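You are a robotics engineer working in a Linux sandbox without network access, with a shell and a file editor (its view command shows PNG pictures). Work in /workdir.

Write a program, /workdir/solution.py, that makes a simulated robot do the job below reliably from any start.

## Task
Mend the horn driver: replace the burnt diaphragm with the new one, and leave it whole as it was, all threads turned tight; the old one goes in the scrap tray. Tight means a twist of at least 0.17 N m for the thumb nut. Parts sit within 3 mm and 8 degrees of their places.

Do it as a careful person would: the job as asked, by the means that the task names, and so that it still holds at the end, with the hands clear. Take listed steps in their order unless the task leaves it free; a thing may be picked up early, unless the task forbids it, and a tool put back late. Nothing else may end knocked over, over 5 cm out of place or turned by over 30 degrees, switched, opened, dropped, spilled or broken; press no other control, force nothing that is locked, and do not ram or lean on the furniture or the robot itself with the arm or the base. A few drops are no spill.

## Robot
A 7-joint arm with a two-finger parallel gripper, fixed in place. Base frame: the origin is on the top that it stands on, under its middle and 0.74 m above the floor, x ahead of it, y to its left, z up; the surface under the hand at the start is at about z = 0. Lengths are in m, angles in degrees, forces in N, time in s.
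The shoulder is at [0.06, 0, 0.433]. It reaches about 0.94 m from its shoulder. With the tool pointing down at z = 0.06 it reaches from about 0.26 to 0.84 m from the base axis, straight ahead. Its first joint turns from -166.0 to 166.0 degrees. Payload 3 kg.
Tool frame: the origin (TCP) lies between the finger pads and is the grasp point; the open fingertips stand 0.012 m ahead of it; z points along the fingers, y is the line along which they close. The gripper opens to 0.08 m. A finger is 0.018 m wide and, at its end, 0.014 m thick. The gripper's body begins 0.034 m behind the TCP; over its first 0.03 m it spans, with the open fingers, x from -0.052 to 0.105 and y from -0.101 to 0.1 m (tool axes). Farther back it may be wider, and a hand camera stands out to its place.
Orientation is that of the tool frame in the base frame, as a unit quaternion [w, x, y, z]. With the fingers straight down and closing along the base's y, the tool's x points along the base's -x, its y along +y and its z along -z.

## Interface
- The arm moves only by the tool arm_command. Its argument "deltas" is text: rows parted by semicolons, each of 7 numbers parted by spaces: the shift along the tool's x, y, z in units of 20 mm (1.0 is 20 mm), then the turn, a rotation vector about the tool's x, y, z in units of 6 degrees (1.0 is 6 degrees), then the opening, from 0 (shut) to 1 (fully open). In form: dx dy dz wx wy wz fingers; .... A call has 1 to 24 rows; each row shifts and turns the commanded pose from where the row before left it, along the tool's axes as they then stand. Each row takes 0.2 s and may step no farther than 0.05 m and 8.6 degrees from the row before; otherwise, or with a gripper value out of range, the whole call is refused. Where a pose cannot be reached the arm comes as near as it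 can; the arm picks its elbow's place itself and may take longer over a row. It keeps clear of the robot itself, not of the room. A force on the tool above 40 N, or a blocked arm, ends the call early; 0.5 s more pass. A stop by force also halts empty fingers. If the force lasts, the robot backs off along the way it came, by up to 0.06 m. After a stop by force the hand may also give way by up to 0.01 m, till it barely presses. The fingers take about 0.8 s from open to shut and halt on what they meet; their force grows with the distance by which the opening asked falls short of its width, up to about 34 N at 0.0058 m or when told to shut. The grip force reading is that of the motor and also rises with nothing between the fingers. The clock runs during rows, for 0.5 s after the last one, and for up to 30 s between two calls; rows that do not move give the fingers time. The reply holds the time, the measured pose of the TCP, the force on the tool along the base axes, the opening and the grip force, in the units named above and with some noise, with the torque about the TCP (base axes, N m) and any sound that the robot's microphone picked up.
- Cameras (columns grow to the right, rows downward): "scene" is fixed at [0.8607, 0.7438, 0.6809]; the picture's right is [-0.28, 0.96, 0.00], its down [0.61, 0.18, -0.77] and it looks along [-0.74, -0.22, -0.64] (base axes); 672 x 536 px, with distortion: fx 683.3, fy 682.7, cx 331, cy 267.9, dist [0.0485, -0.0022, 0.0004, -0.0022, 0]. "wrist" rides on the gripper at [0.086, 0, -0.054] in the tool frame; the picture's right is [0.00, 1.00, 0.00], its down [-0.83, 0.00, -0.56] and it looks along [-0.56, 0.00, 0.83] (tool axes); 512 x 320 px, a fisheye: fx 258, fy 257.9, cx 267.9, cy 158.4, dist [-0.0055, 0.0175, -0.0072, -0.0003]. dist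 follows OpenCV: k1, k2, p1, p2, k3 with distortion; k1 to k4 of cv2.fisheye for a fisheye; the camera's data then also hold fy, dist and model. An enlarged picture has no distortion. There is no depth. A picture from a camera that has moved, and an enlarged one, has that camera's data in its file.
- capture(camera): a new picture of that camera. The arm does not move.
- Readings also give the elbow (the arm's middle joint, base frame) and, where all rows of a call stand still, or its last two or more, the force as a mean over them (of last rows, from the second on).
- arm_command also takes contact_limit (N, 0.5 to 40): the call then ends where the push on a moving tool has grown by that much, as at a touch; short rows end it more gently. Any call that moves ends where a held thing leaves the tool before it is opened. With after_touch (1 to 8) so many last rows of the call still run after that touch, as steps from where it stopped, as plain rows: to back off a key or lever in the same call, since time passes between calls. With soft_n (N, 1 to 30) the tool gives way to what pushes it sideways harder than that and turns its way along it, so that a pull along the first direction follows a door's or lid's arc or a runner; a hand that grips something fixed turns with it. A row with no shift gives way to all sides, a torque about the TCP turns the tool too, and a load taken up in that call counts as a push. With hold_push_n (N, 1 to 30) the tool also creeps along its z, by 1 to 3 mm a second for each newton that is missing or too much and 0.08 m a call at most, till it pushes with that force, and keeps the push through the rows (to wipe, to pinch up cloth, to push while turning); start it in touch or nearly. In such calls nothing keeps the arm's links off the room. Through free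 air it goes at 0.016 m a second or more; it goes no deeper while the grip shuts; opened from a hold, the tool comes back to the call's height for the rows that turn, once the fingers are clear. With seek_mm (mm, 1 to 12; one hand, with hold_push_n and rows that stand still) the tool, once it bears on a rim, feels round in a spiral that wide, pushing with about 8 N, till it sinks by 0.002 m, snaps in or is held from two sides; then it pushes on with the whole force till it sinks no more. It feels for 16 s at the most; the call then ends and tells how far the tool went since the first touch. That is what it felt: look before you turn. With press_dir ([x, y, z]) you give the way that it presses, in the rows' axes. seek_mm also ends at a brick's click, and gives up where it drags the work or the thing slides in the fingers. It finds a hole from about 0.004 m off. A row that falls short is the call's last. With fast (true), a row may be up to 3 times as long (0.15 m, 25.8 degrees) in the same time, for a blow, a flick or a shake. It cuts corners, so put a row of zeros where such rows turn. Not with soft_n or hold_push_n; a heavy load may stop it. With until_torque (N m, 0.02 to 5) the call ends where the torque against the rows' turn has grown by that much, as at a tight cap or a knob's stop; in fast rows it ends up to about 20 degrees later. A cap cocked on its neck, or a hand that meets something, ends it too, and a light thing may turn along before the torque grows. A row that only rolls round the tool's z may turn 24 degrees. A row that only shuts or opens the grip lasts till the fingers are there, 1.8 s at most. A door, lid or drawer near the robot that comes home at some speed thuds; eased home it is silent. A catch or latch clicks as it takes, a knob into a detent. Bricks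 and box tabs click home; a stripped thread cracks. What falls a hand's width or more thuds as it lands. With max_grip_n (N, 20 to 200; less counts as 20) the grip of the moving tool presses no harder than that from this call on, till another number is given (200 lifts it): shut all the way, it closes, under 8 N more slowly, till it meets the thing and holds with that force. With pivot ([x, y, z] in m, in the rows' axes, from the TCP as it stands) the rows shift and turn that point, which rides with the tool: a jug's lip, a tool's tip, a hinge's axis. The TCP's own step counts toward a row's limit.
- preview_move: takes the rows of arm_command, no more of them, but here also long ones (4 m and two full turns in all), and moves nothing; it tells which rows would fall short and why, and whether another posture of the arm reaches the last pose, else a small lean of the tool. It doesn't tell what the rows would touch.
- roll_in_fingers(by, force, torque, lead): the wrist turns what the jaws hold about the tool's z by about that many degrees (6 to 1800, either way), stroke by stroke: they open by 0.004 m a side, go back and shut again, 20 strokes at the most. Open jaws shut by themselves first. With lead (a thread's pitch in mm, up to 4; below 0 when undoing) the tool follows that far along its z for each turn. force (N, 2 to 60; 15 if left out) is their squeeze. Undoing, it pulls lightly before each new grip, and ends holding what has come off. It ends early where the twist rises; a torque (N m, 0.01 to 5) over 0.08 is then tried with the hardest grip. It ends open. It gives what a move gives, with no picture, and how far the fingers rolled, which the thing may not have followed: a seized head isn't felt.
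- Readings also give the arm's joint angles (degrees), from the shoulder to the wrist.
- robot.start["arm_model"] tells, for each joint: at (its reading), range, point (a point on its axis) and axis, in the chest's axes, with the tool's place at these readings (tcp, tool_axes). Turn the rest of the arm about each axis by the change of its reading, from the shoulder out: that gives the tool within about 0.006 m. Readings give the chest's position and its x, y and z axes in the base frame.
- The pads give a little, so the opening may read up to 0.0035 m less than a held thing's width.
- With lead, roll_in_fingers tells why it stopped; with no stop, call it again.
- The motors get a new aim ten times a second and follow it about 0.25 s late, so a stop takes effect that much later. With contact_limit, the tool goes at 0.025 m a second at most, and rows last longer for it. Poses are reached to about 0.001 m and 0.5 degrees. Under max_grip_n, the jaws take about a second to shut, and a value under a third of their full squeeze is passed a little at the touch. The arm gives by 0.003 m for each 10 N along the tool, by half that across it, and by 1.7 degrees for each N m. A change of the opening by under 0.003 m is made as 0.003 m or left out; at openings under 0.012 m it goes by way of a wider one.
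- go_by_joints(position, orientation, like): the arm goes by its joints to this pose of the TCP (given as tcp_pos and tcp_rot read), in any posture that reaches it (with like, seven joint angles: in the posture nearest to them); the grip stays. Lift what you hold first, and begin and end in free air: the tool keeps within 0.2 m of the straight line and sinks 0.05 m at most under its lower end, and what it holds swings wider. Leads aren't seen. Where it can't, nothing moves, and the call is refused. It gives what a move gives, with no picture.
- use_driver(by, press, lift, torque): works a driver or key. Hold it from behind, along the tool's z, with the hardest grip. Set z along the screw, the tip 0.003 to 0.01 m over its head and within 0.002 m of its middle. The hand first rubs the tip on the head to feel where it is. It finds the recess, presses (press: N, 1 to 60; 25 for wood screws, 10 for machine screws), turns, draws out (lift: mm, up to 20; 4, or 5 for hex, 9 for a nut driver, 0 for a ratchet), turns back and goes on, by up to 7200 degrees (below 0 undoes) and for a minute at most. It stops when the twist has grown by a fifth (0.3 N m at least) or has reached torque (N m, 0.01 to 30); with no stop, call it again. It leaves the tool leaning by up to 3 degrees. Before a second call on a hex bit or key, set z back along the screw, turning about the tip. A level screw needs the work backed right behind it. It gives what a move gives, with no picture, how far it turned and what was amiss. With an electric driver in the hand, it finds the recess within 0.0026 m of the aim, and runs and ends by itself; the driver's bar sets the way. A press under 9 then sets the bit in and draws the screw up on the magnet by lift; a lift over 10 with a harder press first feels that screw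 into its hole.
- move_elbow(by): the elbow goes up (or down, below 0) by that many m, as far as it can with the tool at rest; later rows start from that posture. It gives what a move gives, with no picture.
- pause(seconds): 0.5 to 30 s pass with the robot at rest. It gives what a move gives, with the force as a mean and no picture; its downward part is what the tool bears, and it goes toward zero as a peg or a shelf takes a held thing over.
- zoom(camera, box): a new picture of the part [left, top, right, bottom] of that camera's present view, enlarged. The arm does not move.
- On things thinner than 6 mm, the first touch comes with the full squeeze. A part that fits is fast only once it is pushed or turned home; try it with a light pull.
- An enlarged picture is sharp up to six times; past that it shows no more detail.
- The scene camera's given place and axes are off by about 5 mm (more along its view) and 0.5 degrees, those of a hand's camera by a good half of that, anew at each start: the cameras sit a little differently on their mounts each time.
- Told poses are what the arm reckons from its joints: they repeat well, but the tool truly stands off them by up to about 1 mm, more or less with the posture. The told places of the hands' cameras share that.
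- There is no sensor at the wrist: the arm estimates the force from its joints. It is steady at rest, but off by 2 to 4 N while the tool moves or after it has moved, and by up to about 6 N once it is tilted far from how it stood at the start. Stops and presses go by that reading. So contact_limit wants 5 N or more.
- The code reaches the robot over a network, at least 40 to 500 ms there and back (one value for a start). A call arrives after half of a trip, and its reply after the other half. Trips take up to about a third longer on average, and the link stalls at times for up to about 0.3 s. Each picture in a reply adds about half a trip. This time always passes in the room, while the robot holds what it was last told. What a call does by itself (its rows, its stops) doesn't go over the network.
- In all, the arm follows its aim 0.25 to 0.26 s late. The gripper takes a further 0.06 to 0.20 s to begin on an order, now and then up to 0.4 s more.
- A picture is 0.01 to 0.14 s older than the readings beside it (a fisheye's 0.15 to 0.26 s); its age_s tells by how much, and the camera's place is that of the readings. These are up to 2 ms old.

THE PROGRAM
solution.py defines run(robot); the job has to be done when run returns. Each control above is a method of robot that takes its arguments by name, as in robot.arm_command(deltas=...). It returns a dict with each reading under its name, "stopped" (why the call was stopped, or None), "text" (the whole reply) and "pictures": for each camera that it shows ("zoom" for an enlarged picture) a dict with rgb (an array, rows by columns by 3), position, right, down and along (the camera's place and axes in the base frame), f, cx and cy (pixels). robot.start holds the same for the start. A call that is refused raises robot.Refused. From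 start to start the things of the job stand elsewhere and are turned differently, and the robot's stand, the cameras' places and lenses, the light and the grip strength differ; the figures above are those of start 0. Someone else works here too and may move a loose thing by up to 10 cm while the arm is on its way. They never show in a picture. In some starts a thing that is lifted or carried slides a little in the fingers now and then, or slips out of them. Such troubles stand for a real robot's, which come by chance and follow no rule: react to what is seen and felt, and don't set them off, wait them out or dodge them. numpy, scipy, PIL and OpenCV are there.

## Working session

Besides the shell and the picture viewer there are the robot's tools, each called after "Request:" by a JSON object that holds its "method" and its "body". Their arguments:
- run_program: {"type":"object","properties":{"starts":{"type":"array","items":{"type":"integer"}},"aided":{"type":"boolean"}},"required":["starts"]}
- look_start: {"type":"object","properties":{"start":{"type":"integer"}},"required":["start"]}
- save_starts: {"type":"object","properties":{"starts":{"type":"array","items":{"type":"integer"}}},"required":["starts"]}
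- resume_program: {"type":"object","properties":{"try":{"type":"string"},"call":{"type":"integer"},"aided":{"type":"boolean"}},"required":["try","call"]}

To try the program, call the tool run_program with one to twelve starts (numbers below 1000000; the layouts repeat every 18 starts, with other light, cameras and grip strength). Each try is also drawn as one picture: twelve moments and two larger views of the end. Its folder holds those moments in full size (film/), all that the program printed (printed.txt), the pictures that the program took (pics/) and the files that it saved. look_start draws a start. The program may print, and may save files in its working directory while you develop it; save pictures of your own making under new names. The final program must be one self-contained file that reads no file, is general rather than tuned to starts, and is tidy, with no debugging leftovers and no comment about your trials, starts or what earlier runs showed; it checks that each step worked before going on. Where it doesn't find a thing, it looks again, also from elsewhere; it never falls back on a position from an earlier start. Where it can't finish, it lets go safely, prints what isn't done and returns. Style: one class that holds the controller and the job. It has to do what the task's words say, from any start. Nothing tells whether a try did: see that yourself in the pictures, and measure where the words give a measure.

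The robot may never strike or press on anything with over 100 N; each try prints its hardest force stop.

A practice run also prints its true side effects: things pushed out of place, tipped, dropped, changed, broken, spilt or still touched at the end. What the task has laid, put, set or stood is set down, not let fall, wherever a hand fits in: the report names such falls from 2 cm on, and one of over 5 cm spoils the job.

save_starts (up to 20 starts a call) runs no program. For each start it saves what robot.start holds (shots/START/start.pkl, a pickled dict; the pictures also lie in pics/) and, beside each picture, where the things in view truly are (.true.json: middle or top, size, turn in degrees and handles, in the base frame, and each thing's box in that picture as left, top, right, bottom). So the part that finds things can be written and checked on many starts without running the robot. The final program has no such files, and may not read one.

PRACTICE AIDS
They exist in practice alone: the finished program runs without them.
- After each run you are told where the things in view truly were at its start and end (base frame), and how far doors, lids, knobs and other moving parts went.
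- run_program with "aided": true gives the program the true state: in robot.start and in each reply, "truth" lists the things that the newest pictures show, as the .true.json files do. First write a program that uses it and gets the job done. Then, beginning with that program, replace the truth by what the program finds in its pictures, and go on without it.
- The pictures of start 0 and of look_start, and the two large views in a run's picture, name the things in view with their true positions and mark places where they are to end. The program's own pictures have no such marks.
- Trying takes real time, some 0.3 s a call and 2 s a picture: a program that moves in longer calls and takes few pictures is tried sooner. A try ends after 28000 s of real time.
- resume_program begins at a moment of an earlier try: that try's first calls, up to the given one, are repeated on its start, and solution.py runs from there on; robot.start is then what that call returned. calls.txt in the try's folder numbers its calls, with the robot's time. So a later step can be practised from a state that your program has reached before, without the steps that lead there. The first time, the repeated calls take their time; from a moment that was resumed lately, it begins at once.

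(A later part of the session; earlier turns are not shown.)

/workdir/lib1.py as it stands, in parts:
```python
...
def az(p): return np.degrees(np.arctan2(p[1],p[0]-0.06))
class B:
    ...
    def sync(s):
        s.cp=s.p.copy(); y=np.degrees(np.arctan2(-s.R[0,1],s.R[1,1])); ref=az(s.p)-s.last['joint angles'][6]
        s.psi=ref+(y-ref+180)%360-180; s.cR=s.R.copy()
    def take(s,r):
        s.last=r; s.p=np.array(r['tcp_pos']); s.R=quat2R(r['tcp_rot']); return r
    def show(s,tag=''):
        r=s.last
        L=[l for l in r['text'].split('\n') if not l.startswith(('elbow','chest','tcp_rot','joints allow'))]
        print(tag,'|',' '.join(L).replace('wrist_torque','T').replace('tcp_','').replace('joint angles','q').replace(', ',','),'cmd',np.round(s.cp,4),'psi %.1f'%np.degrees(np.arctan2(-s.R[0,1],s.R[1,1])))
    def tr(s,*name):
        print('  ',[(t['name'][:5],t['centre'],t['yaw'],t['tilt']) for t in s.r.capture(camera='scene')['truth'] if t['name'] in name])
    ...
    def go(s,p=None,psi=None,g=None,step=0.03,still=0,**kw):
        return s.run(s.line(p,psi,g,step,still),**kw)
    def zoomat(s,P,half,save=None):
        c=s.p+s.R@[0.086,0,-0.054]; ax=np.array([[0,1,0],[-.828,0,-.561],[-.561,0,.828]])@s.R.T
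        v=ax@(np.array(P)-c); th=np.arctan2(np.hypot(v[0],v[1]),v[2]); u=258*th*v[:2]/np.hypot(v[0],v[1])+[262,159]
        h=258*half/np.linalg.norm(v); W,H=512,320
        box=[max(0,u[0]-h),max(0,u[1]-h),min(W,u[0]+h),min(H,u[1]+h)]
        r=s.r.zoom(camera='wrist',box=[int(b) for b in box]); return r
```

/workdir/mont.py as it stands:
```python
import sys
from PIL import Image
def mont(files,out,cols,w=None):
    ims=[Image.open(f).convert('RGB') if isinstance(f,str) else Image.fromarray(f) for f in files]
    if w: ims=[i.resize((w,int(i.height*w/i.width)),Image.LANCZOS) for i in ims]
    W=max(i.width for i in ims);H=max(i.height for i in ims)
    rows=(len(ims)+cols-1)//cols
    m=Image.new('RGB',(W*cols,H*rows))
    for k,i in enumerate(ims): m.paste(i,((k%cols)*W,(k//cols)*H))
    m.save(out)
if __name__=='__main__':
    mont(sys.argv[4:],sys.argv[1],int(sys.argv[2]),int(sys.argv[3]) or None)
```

```bash
cd /workdir && d=$(ls -d runs/* | tail -1); echo $d; cut -c1-300 $d/printed.txt | head -22; grep wall $d/printed.txt; tail -2 $d/calls.txt
```

```text
runs/009_start4
at | time_s: 3.9 pos: [0.2426,-0.3604,0.0878] force: [1.2,0.4,-1.8] T: [-0.01,0.05,0.19] opening: 0.0359 grip_force: 0.1 q: [-62.7,27.4,0.0,150.3,2.0,2.5,-46.8] cmd [ 0.243  -0.36    0.0885] psi -17.8
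stroke0 | time_s: 9.5 pos: [0.243,-0.3599,0.0892] force: [1.5,-2.2,-9.5] T: [0.16,0.2,0.3] opening: 0.0238 grip_force: 39.7 q: [-83.1,28.8,10.4,146.9,-47.6,6.8,-128.8] cmd [ 0.243  -0.36    0.0915] psi 102.2
stroke1 | time_s: 16.1 pos: [0.2431,-0.3602,0.089] force: [1.3,0.4,-8.0] T: [-0.02,0.17,0.13] opening: 0.0238 grip_force: 38.9 q: [-83.6,28.9,10.7,146.7,-48.3,6.9,-128.2] cmd [ 0.243  -0.36    0.0915] psi 102.1
stroke2 | time_s: 22.8 pos: [0.243,-0.3596,0.0893] force: [1.9,3.2,-7.8] T: [-0.11,-0.01,0.22] opening: 0.0239 grip_force: 39.0 q: [-85.1,29.0,12.1,146.7,-48.8,7.7,-128.0] cmd [ 0.243  -0.36    0.0915] psi 102.0
stroke3 | time_s: 29.6 pos: [0.2431,-0.3599,0.0889] force: [0.5,1.2,-7.6] T: [-0.02,0.02,0.14] opening: 0.0238 grip_force: 39.3 q: [-84.6,29.1,11.5,146.6,-49.6,7.3,-127.3] cmd [ 0.243  -0.36    0.0915] psi 102.2
stroke4 | time_s: 36.3 pos: [0.2429,-0.3595,0.0889] force: [2.2,3.2,-7.8] T: [0.0,-0.02,0.11] opening: 0.024 grip_force: 39.0 q: [-83.4,28.9,10.7,146.9,-47.5,7.0,-128.8] cmd [ 0.243  -0.36    0.0915] psi 102.1
stroke5 | time_s: 42.9 pos: [0.243,-0.3598,0.0888] force: [1.3,3.4,-9.8] T: [-0.16,-0.12,0.06] opening: 0.0239 grip_force: 38.7 q: [-84.4,29.1,11.5,146.7,-48.5,7.3,-128.5] cmd [ 0.243  -0.36    0.0915] psi 102.3
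stroke6 | time_s: 49.5 pos: [0.243,-0.3596,0.0893] force: [1.4,2.4,-8.7] T: [0.17,-0.23,0.17] opening: 0.0238 grip_force: 38.6 q: [-83.5,28.8,10.7,146.9,-47.9,7.0,-128.5] cmd [ 0.243  -0.36    0.0915] psi 102.2
stroke7 | time_s: 56.1 pos: [0.243,-0.3598,0.0895] force: [0.4,0.4,-8.0] T: [-0.02,-0.05,0.24] opening: 0.024 grip_force: 39.1 q: [-83.1,28.7,10.5,147.0,-46.7,6.8,-129.5] cmd [ 0.243  -0.36    0.0917] psi 102.2
stroke8 | time_s: 63.1 pos: [0.243,-0.3595,0.0917] force: [0.6,1.1,-2.6] T: [0.09,0.02,0.22] opening: 0.0239 grip_force: 39.0 q: [-83.8,28.4,11.1,147.2,-47.1,7.3,-129.2] cmd [ 0.243  -0.36    0.0923] psi 102.2
pull | time_s: 64.8 pos: [0.243,-0.3602,0.0968] force: [1.4,1.0,-2.4] T: [0.0,0.17,0.12] opening: 0.0239 grip_force: 39.1 q: [-84.7,27.4,12.2,147.6,-46.3,7.9,-129.9] cmd [ 0.243  -0.36    0.0973] psi 102.0
   [('thumb', [0.174, -0.4, 0.073], 90.0, 0), ('thumb', [0.243, -0.44, 0.073], 90.0, 0), ('thumb', [0.243, -0.361, 0.085], 93.0, 0)]
down | time_s: 74.9 pos: [0.3797,-0.2607,0.027] force: [0.5,0.6,0.4] T: [0.0,0.06,0.23] opening: 0.0239 grip_force: 38.7 q: [-40.8,40.0,-0.9,143.4,-11.8,-3.6,-35.8] stopped in row 10: the force on the tool changed by as much as was asked; the commanded pose now lies on the row's line,as far along as
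   [('thumb', [0.174, -0.4, 0.073], 90.0, 0), ('thumb', [0.243, -0.44, 0.073], 90.0, 0), ('thumb', [0.379, -0.261, 0.016], -3.0, 0)]
wall 98.73035025596619
at | time_s: 83.3 pos: [0.2423,-0.4385,0.0893] force: [1.2,0.5,-0.4] T: [-0.03,0.0,0.18] opening: 0.0359 grip_force: 0.0 q: [-67.2,31.6,-0.3,137.7,-1.1,11.0,-43.8] cmd [ 0.243  -0.44    0.0885] psi -22.6
stroke0 | time_s: 88.8 pos: [0.2433,-0.4397,0.0901] force: [4.4,-4.7,-6.4] T: [-0.02,0.06,0.25] opening: 0.0238 grip_force: 38.7 q: [-91.2,34.0,17.2,135.2,-39.9,15.1,-134.8] cmd [ 0.243  -0.44    0.0915] psi 97.0
stroke1 | time_s: 95.6 pos: [0.2434,-0.4392,0.0901] force: [5.8,-3.5,-6.4] T: [0.13,0.06,0.04] opening: 0.0239 grip_force: 39.3 q: [-91.3,34.1,17.3,135.3,-40.4,15.1,-134.5] cmd [ 0.243  -0.44    0.0915] psi 97.1
stroke2 | time_s: 102.5 pos: [0.2434,-0.4392,0.0902] force: [5.2,-1.1,-3.4] T: [-0.13,0.03,0.21] opening: 0.0238 grip_force: 39.1 q: [-90.3,33.8,16.5,135.4,-39.1,14.9,-135.6] cmd [ 0.243  -0.44    0.0915] psi 97.3
stroke3 | time_s: 109.2 pos: [0.2435,-0.4392,0.0897] force: [5.5,-2.0,-6.4] T: [-0.1,0.09,0.2] opening: 0.0239 grip_force: 39.1 q: [-90.7,34.0,16.9,135.3,-39.2,15.0,-135.4] cmd [ 0.243  -0.44    0.0915] psi 97.1
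stroke4 | time_s: 115.8 pos: [0.2435,-0.4387,0.0903] force: [3.6,-1.9,-6.0] T: [0.02,-0.1,0.12] opening: 0.024 grip_force: 39.2 q: [-90.0,33.7,16.3,135.6,-38.2,14.6,-136.1] cmd [ 0.243  -0.44    0.0915] psi 97.0
stroke5 | time_s: 122.4 pos: [0.2436,-0.4384,0.0901] force: [5.3,-1.5,-5.9] T: [-0.02,0.04,0.15] opening: 0.0239 grip_force: 39.0 q: [-90.9,33.9,17.1,135.4,-39.4,15.0,-135.3] cmd [ 0.243  -0.44    0.0915] psi 97.1
wall 98.73035025596619
wall 192.3784487247467
wall 293.1428642272949
60 243.1 s arm_command
61 243.5 s capture
```

```bash
cd /workdir && cat lib1.py > solution.py; cat >> solution.py <<'E'
def run(robot):
    b=B(robot); c=[0.22,-0.4]
    b.go([*c,0.14],0,g=0.9); b.zoomat([*c,0.06],0.07)
    b.go([*c,0.0725],step=0.015); b.go(g=0); b.show('grip'); b.zoomat([*c,0.06],0.07)
    b.go([*c,0.10],step=0.005,still=2); b.show('lift'); b.zoomat([*c,0.07],0.07); b.tr('driver cover','burnt diaphragm')
    b.go([*c,0.13]); s=[0.5,-0.42]; b.go([*s,0.13]); b.go([*s,0.03]); b.go([*s,0.01],step=0.001,contact_limit=6); b.show('down')
    b.go(g=0.9); b.go([*s,0.14]); b.tr('driver cover','burnt diaphragm')
    b.go([*c,0.14],0); print([t for t in b.zoomat([*c,0.055],0.07)['truth'] if 'burnt' in t['name']])
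    b.go([*c,0.10],0); b.zoomat([*c,0.055],0.035)
    b.go([*c,0.0655],g=0.8,step=0.015); b.go(g=0); b.show('grip');  b.zoomat([*c,0.055],0.04)
    b.go([*c,0.09],step=0.005,still=2); b.show('lift'); b.zoomat([*c,0.065],0.045); b.tr('driver cover','burnt diaphragm')
    b.go([*c,0.14]); b.zoomat([*c,0.055],0.06)
    print('\n'*3+'.'*10)
E
```

```text
(no output)
```

Request:
{"method": "resume_program", "body": {"try": "009_start4", "call": 61, "aided": true}}

```text
start 4: the program ran to its end; ended at 286 s after 27 calls; force stops 0; side effects: hd burnt is still touched; picture: runs/010_start4/film.png
truly, at the start (base frame, m): new diaphragm middle [0.321, -0.637, 0.007], turned -81.0 degrees; driver cover middle [0.22, -0.4, 0.063], turned 90.0 degrees; thumb nut middle [0.174, -0.4, 0.073], turned 90.0 degrees; thumb nut middle [0.243, -0.44, 0.073], turned 90.0 degrees; thumb nut middle [0.243, -0.36, 0.073], turned 90.0 degrees; scrap top [0.2, -0.1, 0.004], turned 86.0 degrees; driver magnet middle [0.22, -0.4, 0.033], turned 90.0 degrees; cork rest middle [0.286, -0.562, 0.009], turned 72.0 degrees; driver leaflet middle [-0.088, -0.45, 0.133], turned 95.0 degrees
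truly, at the end (base frame, m): new diaphragm middle [0.321, -0.637, 0.007], turned -81.0 degrees; driver cover middle [0.499, -0.419, 0.011], turned 90.0 degrees; thumb nut middle [0.38, -0.4, 0.016], turned -5.0 degrees; thumb nut middle [0.379, -0.33, 0.016], turned -125.0 degrees; thumb nut middle [0.379, -0.261, 0.016], turned -3.0 degrees; burnt diaphragm middle [0.22, -0.4, 0.131], turned 90.0 degrees; scrap top [0.2, -0.1, 0.004], turned 86.0 degrees; driver magnet middle [0.22, -0.4, 0.033], turned 90.0 degrees; cork rest middle [0.286, -0.562, 0.009], turned 72.0 degrees; driver leaflet middle [-0.088, -0.45, 0.133], turned 95.0 degrees; scrap tray middle [0.2, -0.1, 0.014], turned 86.0 degrees
grip | time_s: 250.3 pos: [0.2206,-0.401,0.0714] force: [0.6,1.6,-0.5] mean force: [0.69,1.82,0.25] T: [-0.08,0.09,0.34] opening: 0.0598 grip_force: 39.3 q: [-71.4,32.2,1.4,144.3,-8.1,3.5,-62.4] cmd [ 0.22   -0.4     0.0725] psi 0.2
lift | time_s: 253.6 pos: [0.2198,-0.4009,0.0985] force: [2.2,1.0,-1.5] mean force: [1.99,0.79,-1.62] T: [-0.14,0.12,0.12] opening: 0.0598 grip_force: 39.0 q: [-72.7,27.0,2.7,146.3,-7.8,6.7,-62.8] cmd [ 0.22 -0.4   0.1 ] psi 0.2
   [('drive', [0.219, -0.401, 0.09], 90.0, 0)]
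down | time_s: 265.2 pos: [0.5012,-0.4207,0.0192] force: [-1.4,3.1,2.9] T: [0.17,0.05,0.22] opening: 0.0598 grip_force: 38.6 q: [-47.4,53.9,3.3,104.7,-6.8,21.3,-39.4] stopped in row 17: the force on the tool changed by as much as was asked; the commanded pose now lies on the row's line,as far along as the tool got cmd [ 0.5012 -0.4207  0.0192] psi 0.2
   [('drive', [0.499, -0.419, 0.011], 90.0, 0), ('burnt', [0.22, -0.4, 0.056], 90.0, 0)]
[{'name': 'burnt diaphragm', 'centre': [0.22, -0.4, 0.056], 'size': [0.052, 0.051, 0.014], 'yaw': 90.0, 'tilt': 0, 'foot_top_z': [0.049, 0.063]}]
grip | time_s: 279.0 pos: [0.2197,-0.3995,0.0658] force: [1.5,0.8,-2.0] mean force: [1.46,0.85,-1.98] T: [-0.01,0.13,0.2] opening: 0.0512 grip_force: 38.4 q: [-69.4,33.1,0.2,144.1,-5.5,2.8,-64.0] cmd [ 0.22   -0.4     0.0655] psi 0.2
lift | time_s: 282.0 pos: [0.2195,-0.3996,0.0905] force: [0.4,1.2,-1.4] mean force: [0.34,1.16,-1.27] T: [-0.02,-0.15,0.06] opening: 0.0512 grip_force: 38.9 q: [-70.1,28.4,0.8,145.9,-5.5,5.7,-64.1] cmd [ 0.22 -0.4   0.09] psi 0.2
   [('drive', [0.499, -0.419, 0.011], 90.0, 0), ('burnt', [0.22, -0.399, 0.081], 90.0, 0)]



..........
```

```bash
cd /workdir && d=$(ls -d runs/* | tail -1); echo $d; cut -c1-260 $d/printed.txt | head -5; tail -1 $d/calls.txt; python3 mont.py v/a.png 4 480 $(ls $d/pics/*zoom*.png | tail -8)
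```

```text
runs/010_start4
grip | time_s: 250.3 pos: [0.2206,-0.401,0.0714] force: [0.6,1.6,-0.5] mean force: [0.69,1.82,0.25] T: [-0.08,0.09,0.34] opening: 0.0598 grip_force: 39.3 q: [-71.4,32.2,1.4,144.3,-8.1,3.5,-62.4] cmd [ 0.22   -0.4     0.0725] psi 0.2
lift | time_s: 253.6 pos: [0.2198,-0.4009,0.0985] force: [2.2,1.0,-1.5] mean force: [1.99,0.79,-1.62] T: [-0.14,0.12,0.12] opening: 0.0598 grip_force: 39.0 q: [-72.7,27.0,2.7,146.3,-7.8,6.7,-62.8] cmd [ 0.22 -0.4   0.1 ] psi 0.2
   [('drive', [0.219, -0.401, 0.09], 90.0, 0)]
down | time_s: 265.2 pos: [0.5012,-0.4207,0.0192] force: [-1.4,3.1,2.9] T: [0.17,0.05,0.22] opening: 0.0598 grip_force: 38.6 q: [-47.4,53.9,3.3,104.7,-6.8,21.3,-39.4] stopped in row 17: the force on the tool changed by as much as was asked; the commanded pose 
   [('drive', [0.499, -0.419, 0.011], 90.0, 0), ('burnt', [0.22, -0.4, 0.056], 90.0, 0)]
88 285.2 s zoom
```

View /workdir/v/a.png

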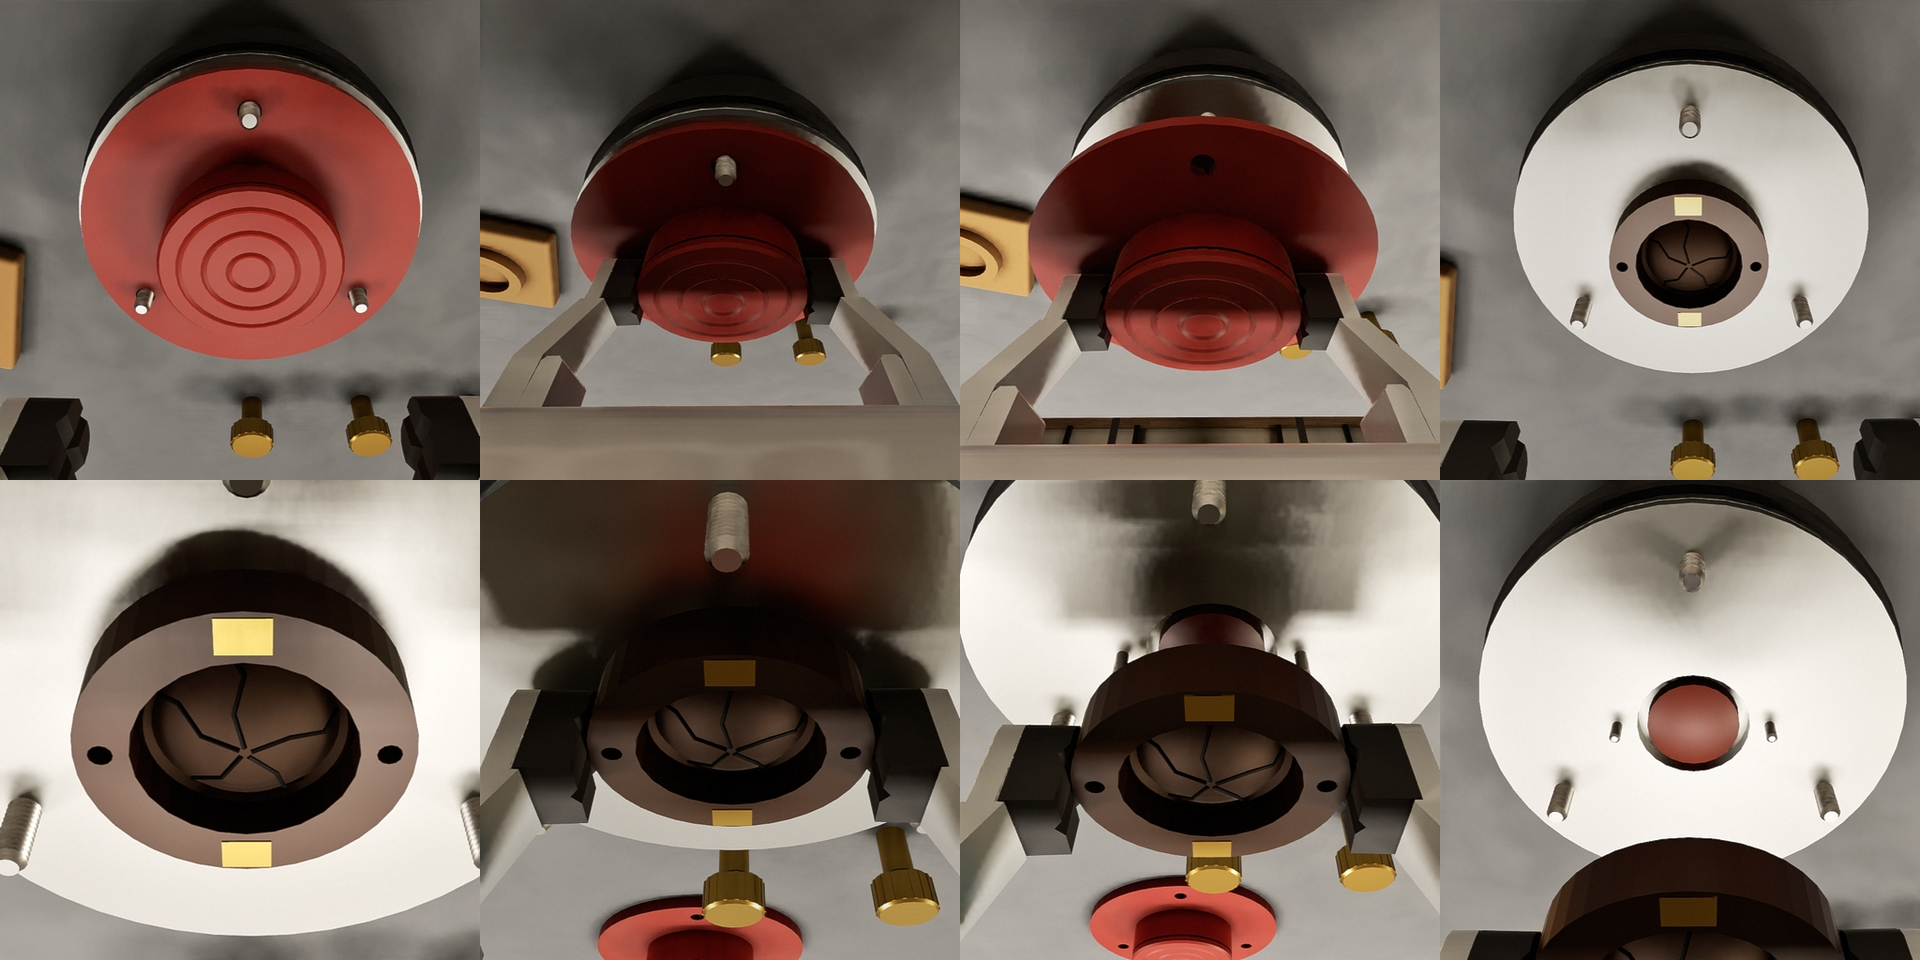

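```bash
cd /workdir && cat lib1.py > solution.py; cat >> solution.py <<'E'
def settle(b,p,psi,n=2):
    p=np.array(p); b.go(p,psi,still=1)
    for k in range(n):
        e=p-b.p
        if np.abs(e).max()<0.00025: break
        b.go(b.cp+e,still=1)
def probe(b,xy,psi,z0,z1,tag):
    settle(b,[*xy,z0],psi); p0=b.p.copy()
    b.go([*b.cp[:2],z1],step=0.001,contact_limit=7); r=b.last
    print(tag,'from',np.round((p0[:2]-xy)*1000,1),'end',np.round((b.p[:2]-xy)*1000,1),'z %.4f'%b.p[2],'F',r['force'],'psi %.1f'%b.psi, 'stop' if r['stopped'] else '')
def run(robot):
    b=B(robot); c=np.array([0.2197,-0.3996])
    for dx,dy,dp in [(0,0,0),(0.6,0,0),(0,0.6,0),(1,0,0),(0,1,0),(1.5,0,0),(0,-1.5,0),(-2,0,0),(0,0,2),(0,0,4)]:
        probe(b,c+[dx/1000,dy/1000],0.2+dp,0.078,0.062,'dia %s'%[dx,dy,dp])
        if b.p[2]>0.067:
            b.go(still=3,hold_push_n=8,seek_mm=3); b.show('   seek')
        b.go([*b.cp[:2],0.08],step=0.004)
    probe(b,c,0.2,0.078,0.062,'dia'); b.go(g=0.75); b.go([*c,0.12]); b.tr('burnt diaphragm')
    s=[0.4995,-0.4195]; b.go([*s,0.12],0,g=0.9); b.go([*s,0.0195],step=0.02); b.go(g=0); b.show('cover'); b.go([*s,0.12]); b.go([*c,0.12]); b.tr('driver cover')
    for dx,dy,dp in [(0,0,0),(1,0,0),(0,1,0),(-1.6,0,0),(0,-1.6,0),(2.3,0,0),(0,0,1.5),(0,0,3)]:
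        probe(b,c+[dx/1000,dy/1000],0.0+dp,0.089,0.068,'cov %s'%[dx,dy,dp])
        if b.p[2]>0.075:
            b.go(still=3,hold_push_n=8,seek_mm=3); b.show('   seek')
        b.go([*b.cp[:2],0.091],step=0.004)
    probe(b,c,0.0,0.089,0.068,'cov'); b.go(g=0.85); b.go([*c,0.12]); b.tr('driver cover')
    print('\n'*3+'.'*1500)
E
```

```text
(no output)
```

Request:
{"method": "resume_program", "body": {"try": "010_start4", "call": 88, "aided": true}}

```text
start 4: the program ran to its end; ended at 548 s after 109 calls; force stops 5, the hardest at 40 N; side effects: none; picture: runs/011_start4/film.png
truly, at the start (base frame, m): new diaphragm middle [0.321, -0.637, 0.007], turned -81.0 degrees; driver cover middle [0.22, -0.4, 0.063], turned 90.0 degrees; thumb nut middle [0.174, -0.4, 0.073], turned 90.0 degrees; thumb nut middle [0.243, -0.44, 0.073], turned 90.0 degrees; thumb nut middle [0.243, -0.36, 0.073], turned 90.0 degrees; scrap top [0.2, -0.1, 0.004], turned 86.0 degrees; driver magnet middle [0.22, -0.4, 0.033], turned 90.0 degrees; cork rest middle [0.286, -0.562, 0.009], turned 72.0 degrees; driver leaflet middle [-0.088, -0.45, 0.133], turned 95.0 degrees
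truly, at the end (base frame, m): new diaphragm middle [0.321, -0.637, 0.007], turned -81.0 degrees; driver cover middle [0.488, -0.417, 0.011], turned 90.0 degrees; thumb nut middle [0.38, -0.4, 0.016], turned -5.0 degrees; thumb nut middle [0.379, -0.33, 0.016], turned -125.0 degrees; thumb nut middle [0.379, -0.261, 0.016], turned -3.0 degrees; burnt diaphragm middle [0.22, -0.4, 0.056], turned 90.0 degrees; scrap top [0.2, -0.1, 0.004], turned 86.0 degrees; driver magnet middle [0.22, -0.4, 0.033], turned 90.0 degrees; cork rest middle [0.286, -0.562, 0.009], turned 72.0 degrees; driver leaflet middle [-0.088, -0.45, 0.133], turned 95.0 degrees; scrap tray middle [0.2, -0.1, 0.014], turned 86.0 degrees
0 N (the readings are from after the stop); the commanded pose is now the measured one cmd [ 0.2233 -0.4039  0.0757] psi 0.5
cov [2.3, 0, 0] from [ 0.3 -0.2] end [ 0.4 -0.7] z 0.0753 F [0.8, 0.7, -0.5] psi -0.1 stop
   seek | time_s: 512.0 pos: [0.2228,-0.3994,0.0748] force: [-0.7,1.2,1.4] mean force: [-0.38,2.22,7.09] T: [-0.04,-0.1,0.27] opening: 0.0 grip_force: 29.8 q: [-71.5,31.5,1.7,144.6,-8.6,3.9,-61.4] the tool went since the first touch: [0.0005,0.0012,-0.0003] stops so far: 5,the hardest at 40 N stopped in row 4: the force on the tool passed its limit at 40 N (the readings are from after the stop); the commanded pose is now the measured one cmd [ 0.2228 -0.3994  0.0748] psi -0.1
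cov [0, 0, 1.5] from [-0.6  0. ] end [-0.7 -0.1] z 0.0748 F [1.1, 0.8, 0.3] psi 1.3 stop
cov [0, 0, 3] from [-0.8 -0.4] end [-0.1 -0.8] z 0.0748 F [1.5, -0.8, -1.3] psi 3.2 stop
cov from [0.4 0.5] end [0.2 0. ] z 0.0751 F [0.6, 0.7, 0.0] psi 0.2 stop
   [('drive', [0.488, -0.417, 0.011], 90.0, 0)]



............................................................................................................................................................................................................................................................................................................................................................................................................................................................................................................................................................................................................................................................................................................................................................................................................................................................................................................................................................................................................................................................................................................................................................................................................................................................................................................................................................................................................................................................................................................................................................
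```

```bash
cd /workdir && d=$(ls -d runs/* | tail -1); echo $d; sed -E 's/ q: \[[^]]*\]//; s/mean force: \[[^]]*\]//; s/opening.*grip_force: [0-9.]+//' $d/printed.txt | cut -c1-260 | head -40; tail -1 $d/calls.txt
```

```text
runs/011_start4
dia [0, 0, 0] from [0.1 0.8] end [ 0.  -0.1] z 0.0657 F [0.5, 0.5, -0.5] psi 0.2 stop
dia [0.6, 0, 0] from [ 0.9 -0.4] end [ 0.2 -0.3] z 0.0659 F [0.9, 0.4, -0.3] psi 0.2 stop
dia [0, 0.6, 0] from [-0.5 -0.4] end [-0.3 -1.2] z 0.0655 F [1.5, -1.2, -1.3] psi -0.1 stop
dia [1, 0, 0] from [0.2 0.1] end [-0.4  0.6] z 0.0686 F [0.6, 1.5, 0.3] psi 0.3 stop
   seek | time_s: 329.9 pos: [0.2195,-0.4005,0.0654] force: [1.3,1.4,0.2]  T: [0.05,0.08,0.24]  the tool went since the first touch: [-0.001,-0.0013,-0.0033] stopped in row 4: it sank and bears again,or is held from two sides; the commanded pose is now the mea
dia [0, 1, 0] from [0.1 0.2] end [ 0.4 -0.6] z 0.0652 F [2.2, 1.0, 0.0] psi 0.2 stop
dia [1.5, 0, 0] from [ 0.6 -0.6] end [ 0.7 -0.5] z 0.0723 F [2.0, 0.3, 0.7] psi 0.2 stop
   seek | time_s: 353.0 pos: [0.2206,-0.3994,0.065] force: [-0.1,1.0,1.6]  T: [-0.07,-0.1,0.2]  the tool went since the first touch: [-0.0015,0.0007,-0.0071] stopped in row 4: it sank and bears again,or is held from two sides; the commanded pose is now the mea
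dia [0, -1.5, 0] from [0.2 0.3] end [ 0.5 -0.1] z 0.0720 F [0.2, 0.2, -0.4] psi 0.2 stop
   seek | time_s: 366.0 pos: [0.2191,-0.3996,0.0651] force: [0.8,0.8,0.0]  T: [-0.06,0.02,0.08]  the tool went since the first touch: [-0.0012,0.0017,-0.0071] stopped in row 4: it sank and bears again,or is held from two sides; the commanded pose is now the me
dia [-2, 0, 0] from [-0.1  0.1] end [-0.1 -0.8] z 0.0720 F [1.4, 0.4, -1.5] psi 0.3 stop
   seek | time_s: 376.4 pos: [0.2199,-0.3995,0.0647] force: [1.6,0.5,-1.2]  T: [0.0,0.04,0.22]  the tool went since the first touch: [0.002,0.0009,-0.0072] stopped in row 4: it sank and bears again,or is held from two sides; the commanded pose is now the measu
dia [0, 0, 2] from [-0.3 -0.1] end [0.3 0.1] z 0.0647 F [1.6, 0.6, 0.5] psi 2.1 stop
dia [0, 0, 4] from [ 0.  -0.4] end [ 0.  -0.6] z 0.0720 F [0.8, 0.4, -1.1] psi 4.4 stop
   seek | time_s: 412.8 pos: [0.2193,-0.3993,0.0653] force: [1.4,-1.5,-1.8]  T: [0.12,-0.13,0.07]  the tool went since the first touch: [-0.0004,0.0011,-0.0064] stops so far: 1,the hardest at 40 N stopped in row 4: the force on the tool passed its limit at 40 
dia from [ 0.6 -0.1] end [-0.3 -0.2] z 0.0653 F [0.8, 1.6, -0.8] psi 0.3 stop
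   [('burnt', [0.219, -0.4, 0.056], 89.0, 0)]
cover | time_s: 432.8 pos: [0.4999,-0.419,0.0177] force: [0.3,1.3,-0.1]  T: [-0.07,0.12,0.32]  stops so far: 2,the hardest at 40 N cmd [ 0.4995 -0.4195  0.0195] psi 0.1
   [('drive', [0.488, -0.417, 0.011], 90.0, 0)]
cov [0, 0, 0] from [-0.2  0.2] end [ 0.  -1.1] z 0.0750 F [0.5, -0.4, -2.1] psi 0.1 stop
cov [1, 0, 0] from [-0.2 -0.2] end [ 0.1 -0.1] z 0.0752 F [1.0, -0.6, -1.5] psi 0.1 stop
   seek | time_s: 461.5 pos: [0.2183,-0.4015,0.0751] force: [1.1,2.0,-0.1]  T: [-0.04,-0.02,0.26]  the tool went since the first touch: [-0.0028,-0.0015,0.0003] stops so far: 3,the hardest at 40 N stopped in row 4: the force on the tool passed its limit at 40 
cov [0, 1, 0] from [0.  0.1] end [0.3 0.1] z 0.0748 F [1.3, 1.6, -1.1] psi -0.1 stop
cov [-1.6, 0, 0] from [-0.3  0.5] end [-0.5 -0.7] z 0.0749 F [0.8, 0.7, 0.1] psi -0.1 stop
cov [0, -1.6, 0] from [-0.1 -0.5] end [ 0.4 -0.7] z 0.0752 F [0.0, 0.8, -0.1] psi 0.3 stop
   seek | time_s: 497.2 pos: [0.2233,-0.4039,0.0757] force: [0.4,0.5,-0.7]  T: [-0.09,0.05,0.25]  the tool went since the first touch: [0.0031,-0.0019,0.0004] stops so far: 4,the hardest at 40 N stopped in row 4: the force on the tool passed its limit at 40 N 
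cov [2.3, 0, 0] from [ 0.3 -0.2] end [ 0.4 -0.7] z 0.0753 F [0.8, 0.7, -0.5] psi -0.1 stop
   seek | time_s: 512.0 pos: [0.2228,-0.3994,0.0748] force: [-0.7,1.2,1.4]  T: [-0.04,-0.1,0.27]  the tool went since the first touch: [0.0005,0.0012,-0.0003] stops so far: 5,the hardest at 40 N stopped in row 4: the force on the tool passed its limit at 40 N 
cov [0, 0, 1.5] from [-0.6  0. ] end [-0.7 -0.1] z 0.0748 F [1.1, 0.8, 0.3] psi 1.3 stop
cov [0, 0, 3] from [-0.8 -0.4] end [-0.1 -0.8] z 0.0748 F [1.5, -0.8, -1.3] psi 3.2 stop
cov from [0.4 0.5] end [0.2 0. ] z 0.0751 F [0.6, 0.7, 0.0] psi 0.2 stop
   [('drive', [0.488, -0.417, 0.011], 90.0, 0)]



....................................................................................................................................................................................................................................................................
197 547.4 s capture
```

```bash
cd /workdir && grep "^cover" runs/011_start4/printed.txt; grep -n "" runs/011_start4/calls.txt | sed -n '146,160p' | tr '\n' ';'; ls runs/011_start4/film; ls runs/011_start4/pics | tail -8
```

```text
cover | time_s: 432.8 pos: [0.4999,-0.419,0.0177] force: [0.3,1.3,-0.1] mean force: [1.04,1.05,-0.02] T: [-0.07,0.12,0.32] opening: 0.0598 grip_force: 39.2 q: [-46.9,53.9,2.8,104.8,-6.1,21.7,-39.6] stops so far: 2,the hardest at 40 N cmd [ 0.4995 -0.4195  0.0195] psi 0.1
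146:146 430.9 s arm_command;147:147 432.8 s arm_command;148:148 434.5 s arm_command;149:149 435.9 s arm_command;150:150 436.4 s capture;151:151 439.3 s arm_command;152:152 444.0 s arm_command;153:153 445.8 s arm_command;154:154 447.1 s arm_command;155:155 448.6 s arm_command;156:156 449.9 s arm_command;157:157 454.7 s arm_command;158:158 461.5 s arm_command;159:159 463.3 s arm_command;160:160 464.6 s arm_command;00_243s.png
01_273s.png
02_287s.png
03_322s.png
04_340s.png
05_379s.png
06_413s.png
07_436s.png
08_461s.png
09_514s.png
10_544s.png
11_548s.png
121_zoom.json
121_zoom.png
184_scene.json
184_scene.png
190_scene.json
190_scene.png
241_scene.json
241_scene.png
```

View /workdir/runs/011_start4/film.png

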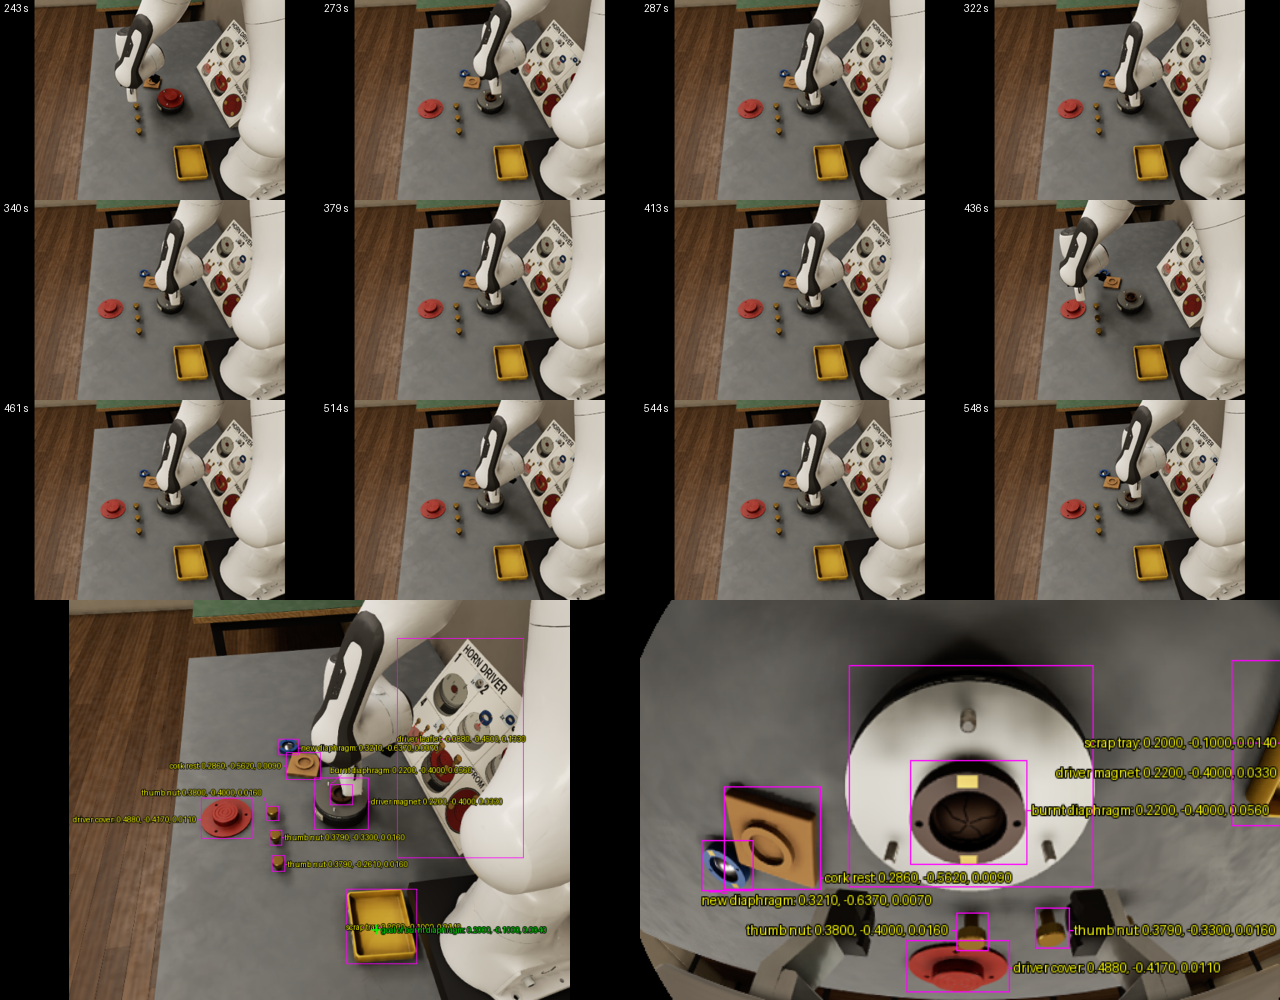

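```bash
cd /workdir && cat lib1.py > solution.py; cat >> solution.py <<'E'
def run(robot):
    b=B(robot); c=np.array([0.2197,-0.3996]); b.show('0')
    s=[0.4995,-0.4195]
    b.go([*s,0.12]); b.show('lift'); b.tr('driver cover'); b.go([*c,0.12]); b.show('move'); b.tr('driver cover')
    b.take(robot.pause(seconds=1)); b.show('p'); b.tr('driver cover')
    b.go(g=0.9)
    rs=np.random.RandomState(0)
    for k in range(6):
        P=np.array([0.35,-0.45,0.12])+rs.randn(3)*0.03
        b.go(P+[0,0,0.03],0); out=[]
        e=lambda: np.round((b.p-b.cp)*1000,1).tolist()
        out.append(e()); b.go(still=2); out.append(e())
        b.go(P+[0,0,0.015],step=0.005); out.append(e())
        b.go(P+[0,0,0.01],step=0.002); out.append(e())
        b.go(P+[0,0,0.005],step=0.002); out.append(e())
        b.go(P,step=0.001,contact_limit=7); out.append(e())
        b.take(robot.pause(seconds=2)); out.append(e())
        print(out)
    for d in ([0.0003,0,0],[0,0.0003,0],[-0.0003,0,0],[0,-0.0003,0]):
        out=[]
        for k in range(6):
            b.go(b.cp+d); out.append(e())
        print(d,out)
    print('\n'*3+'.'*1500)
E
```

```text
(no output)
```

Request:
{"method": "resume_program", "body": {"try": "011_start4", "call": 147, "aided": true}}

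```text
start 4: the program ran to its end; ended at 549 s after 73 calls; force stops 2, the hardest at 40 N; side effects: none; picture: runs/012_start4/film.png
truly, at the start (base frame, m): new diaphragm middle [0.321, -0.637, 0.007], turned -81.0 degrees; driver cover middle [0.22, -0.4, 0.063], turned 90.0 degrees; thumb nut middle [0.174, -0.4, 0.073], turned 90.0 degrees; thumb nut middle [0.243, -0.44, 0.073], turned 90.0 degrees; thumb nut middle [0.243, -0.36, 0.073], turned 90.0 degrees; scrap top [0.2, -0.1, 0.004], turned 86.0 degrees; driver magnet middle [0.22, -0.4, 0.033], turned 90.0 degrees; cork rest middle [0.286, -0.562, 0.009], turned 72.0 degrees; driver leaflet middle [-0.088, -0.45, 0.133], turned 95.0 degrees
truly, at the end (base frame, m): new diaphragm middle [0.321, -0.637, 0.007], turned -81.0 degrees; driver cover middle [0.22, -0.399, 0.063], turned 90.0 degrees; thumb nut middle [0.38, -0.4, 0.016], turned -5.0 degrees; thumb nut middle [0.379, -0.33, 0.016], turned -125.0 degrees; thumb nut middle [0.379, -0.261, 0.016], turned -3.0 degrees; scrap top [0.2, -0.1, 0.004], turned 86.0 degrees; driver magnet middle [0.22, -0.399, 0.033], turned 90.0 degrees; cork rest middle [0.286, -0.562, 0.009], turned 72.0 degrees; scrap tray middle [0.2, -0.1, 0.014], turned 86.0 degrees; driver leaflet middle [-0.088, -0.45, 0.133], turned 95.0 degrees
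-0.5, -0.2], [-0.5, -0.4, -0.1], [-0.5, -0.4, -0.0]]
[[-0.6, -0.3, 0.4], [-0.6, -0.4, 0.3], [-0.4, -0.5, -0.1], [-0.4, -0.7, 0.3], [-0.8, -0.5, -0.4], [-0.8, -0.6, -0.0], [-0.9, -0.5, 0.1]]
[[-0.7, -0.2, 0.2], [-0.8, -0.3, 0.4], [-0.3, -0.3, -0.6], [-0.1, -0.5, 0.1], [0.1, -0.5, -0.0], [-0.0, -0.6, -0.4], [-0.0, -0.5, -0.4]]
[[-0.3, 0.3, -0.3], [-0.3, -0.1, -0.4], [-0.4, -0.1, -0.1], [-0.6, -0.3, -0.3], [-0.0, -0.7, -0.5], [-0.0, -0.0, -0.0], [-0.0, -0.0, -0.0]]
[0.0003, 0, 0] [[-0.3, -0.0, -0.0], [-0.6, -0.0, -0.0], [0.2, -0.1, -0.0], [-0.1, -0.0, -0.0], [-0.4, -0.1, -0.0], [0.2, -0.0, -0.3]]
[0, 0.0003, 0] [[0.2, -0.3, -0.2], [0.2, -0.6, -0.2], [0.5, 0.2, -0.1], [0.5, -0.1, -0.1], [0.5, -0.4, -0.1], [-0.2, -0.2, 0.1]]
[-0.0003, 0, 0] [[0.2, -0.2, -0.1], [0.5, -0.2, -0.1], [-0.2, -0.0, -0.0], [0.2, -0.0, -0.0], [0.5, -0.0, -0.0], [-0.5, 0.2, -0.3]]
[0, -0.0003, 0] [[-0.4, 0.5, -0.3], [-0.4, -0.4, -0.4], [-0.4, -0.0, -0.4], [-0.4, 0.3, -0.4], [-0.0, -0.2, -0.4], [-0.0, 0.1, -0.3]]



.........................................................................................................................................................................................................................................................................................................................................................................................................................................................................................................................................................................................................................................................................................................................................................................................................................................................................................................................................................................................................................................................................................................................................................................................................................................................................................................................................................................................................................................................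...................................................................................................
```

```bash
cd /workdir && d=$(ls -d runs/* | tail -1); echo $d; sed -E 's/ q: \[[^]]*\]//; s/mean force: \[[^]]*\]//' $d/printed.txt | cut -c1-420 | head -18; tail -1 $d/calls.txt
```

```text
runs/012_start4
0 | time_s: 432.8 pos: [0.4999,-0.419,0.0178] force: [0.3,1.3,-0.1]  T: [-0.07,0.12,0.32] opening: 0.0598 grip_force: 39.0 stops so far: 2,the hardest at 40 N cmd [ 0.4999 -0.419   0.0178] psi 0.1
lift | time_s: 434.5 pos: [0.4991,-0.4195,0.12] force: [1.1,1.5,-3.4] T: [0.0,-0.01,0.21] opening: 0.0598 grip_force: 38.9 stops so far: 2,the hardest at 40 N cmd [ 0.4995 -0.4195  0.12  ] psi 0.1
   [('drive', [0.499, -0.42, 0.113], 90.0, 0)]
move | time_s: 438.2 pos: [0.2191,-0.3999,0.1193] force: [1.3,1.0,-2.5] T: [-0.08,0.1,0.07] opening: 0.0596 grip_force: 38.6 stops so far: 2,the hardest at 40 N cmd [ 0.2197 -0.3996  0.12  ] psi 0.1
   [('drive', [0.219, -0.4, 0.112], 88.0, 0)]
p | time_s: 440.7 pos: [0.2196,-0.3998,0.1192] force: [1.3,1.3,-2.3]  T: [-0.11,0.1,0.08] opening: 0.0596 grip_force: 38.5 stops so far: 2,the hardest at 40 N cmd [ 0.2197 -0.3996  0.12  ] psi 0.1
   [('drive', [0.219, -0.4, 0.112], 88.0, 0)]
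[[-0.0, -1.1, 0.3], [-0.1, -0.8, -0.6], [-0.6, -1.0, 0.1], [-0.8, -0.9, -0.1], [-0.7, -1.3, 0.0], [0.1, -0.7, 0.0], [0.1, -0.6, 0.0]]
[[-0.0, -0.6, -0.3], [-0.0, -0.9, -0.1], [-0.0, -1.0, -0.2], [-0.3, -1.2, -0.2], [0.1, -0.2, 0.0], [-0.2, -0.4, 0.4], [-0.2, -0.5, 0.5]]
[[-1.1, -0.6, -0.2], [-0.6, -0.8, -0.1], [-0.0, -0.7, 0.1], [0.2, -0.8, -0.0], [-0.1, -0.5, -0.2], [-0.5, -0.4, -0.1], [-0.5, -0.4, -0.0]]
[[-0.6, -0.3, 0.4], [-0.6, -0.4, 0.3], [-0.4, -0.5, -0.1], [-0.4, -0.7, 0.3], [-0.8, -0.5, -0.4], [-0.8, -0.6, -0.0], [-0.9, -0.5, 0.1]]
[[-0.7, -0.2, 0.2], [-0.8, -0.3, 0.4], [-0.3, -0.3, -0.6], [-0.1, -0.5, 0.1], [0.1, -0.5, -0.0], [-0.0, -0.6, -0.4], [-0.0, -0.5, -0.4]]
[[-0.3, 0.3, -0.3], [-0.3, -0.1, -0.4], [-0.4, -0.1, -0.1], [-0.6, -0.3, -0.3], [-0.0, -0.7, -0.5], [-0.0, -0.0, -0.0], [-0.0, -0.0, -0.0]]
[0.0003, 0, 0] [[-0.3, -0.0, -0.0], [-0.6, -0.0, -0.0], [0.2, -0.1, -0.0], [-0.1, -0.0, -0.0], [-0.4, -0.1, -0.0], [0.2, -0.0, -0.3]]
[0, 0.0003, 0] [[0.2, -0.3, -0.2], [0.2, -0.6, -0.2], [0.5, 0.2, -0.1], [0.5, -0.1, -0.1], [0.5, -0.4, -0.1], [-0.2, -0.2, 0.1]]
[-0.0003, 0, 0] [[0.2, -0.2, -0.1], [0.5, -0.2, -0.1], [-0.2, -0.0, -0.0], [0.2, -0.0, -0.0], [0.5, -0.0, -0.0], [-0.5, 0.2, -0.3]]
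[0, -0.0003, 0] [[-0.4, 0.5, -0.3], [-0.4, -0.4, -0.4], [-0.4, -0.0, -0.4], [-0.4, 0.3, -0.4], [-0.0, -0.2, -0.4], [-0.0, 0.1, -0.3]]

220 549.2 s arm_command
```

```bash
cd /workdir && cat lib1.py > solution.py; cat >> solution.py <<'E'
def probe(b,xy,psi,z0,z1,tag):
    b.go([*xy,z0],psi,still=1); p0=b.p.copy()
    b.go([*b.cp[:2],z1],step=0.001,contact_limit=6); r=b.last
    print(tag,'end',np.round(b.p,4),'F',r['force'], 'stop' if r['stopped'] else '')
def run(robot):
    b=B(robot)
    b.go([0.379,-0.261,0.12],g=0.5); 
    for spot,xy,offs in [((0.3793,-0.261),(0.243,-0.359),[(1.5,0),(0,-1.5),(-2.5,0),(0,3),(0,0)]),((0.3793,-0.33),(0.2435,-0.438),[(0,0)])]:
        xy=np.array(xy); a=az(xy); lo=a-75; hi=lo+240
        b.go([*spot,0.12],az(spot)+45,g=0.5); b.go([*spot,0.027],step=0.02); b.go(g=0); b.show('grip'); b.go([*spot,0.11]); b.go([*xy,0.11],hi); b.show('over'); b.tr('thumb nut')
        for o in offs:
            probe(b,xy+np.array(o)/1000,hi,0.098,0.086,'nut %s'%(o,))
            if b.p[2]>0.0912: b.go(still=3,hold_push_n=6,seek_mm=3); b.show('   seek')
            if o!=(0,0): b.go([*b.cp[:2],0.098],step=0.004)
        z0=b.p[2]; xy=b.p[:2]
        for k in range(14):
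            z=max(0.0885,z0-0.0015-k*0.00067); P=[*xy,z]
            b.run([(P,b.psi,0)]+[(P,hi-24*j,0) for j in range(1,11)],until_torque=0.12); b.show('stroke%d'%k)
            if b.last['stopped']: break
            b.run([(P,lo,0.42)]+[(P,lo+24*j,0.42) for j in range(1,11)]+[(P,hi,0)])
        b.tr('thumb nut')
        b.go(g=0.42); b.go([*xy,0.0885],hi-60)
        for tq in (0.2,0.3,0.4,0.6,0.9):
            b.take(robot.roll_in_fingers(by=120,lead=1.0,force=30,torque=tq)); b.sync(); b.g=0.45; b.show('roll %s'%tq); b.tr('thumb nut')
            if offs==[(0,0)] and tq==0.3: break
        b.go([*xy,0.12])
    print('\n'*3+'.'*1500)
E
```

```text
(no output)
```

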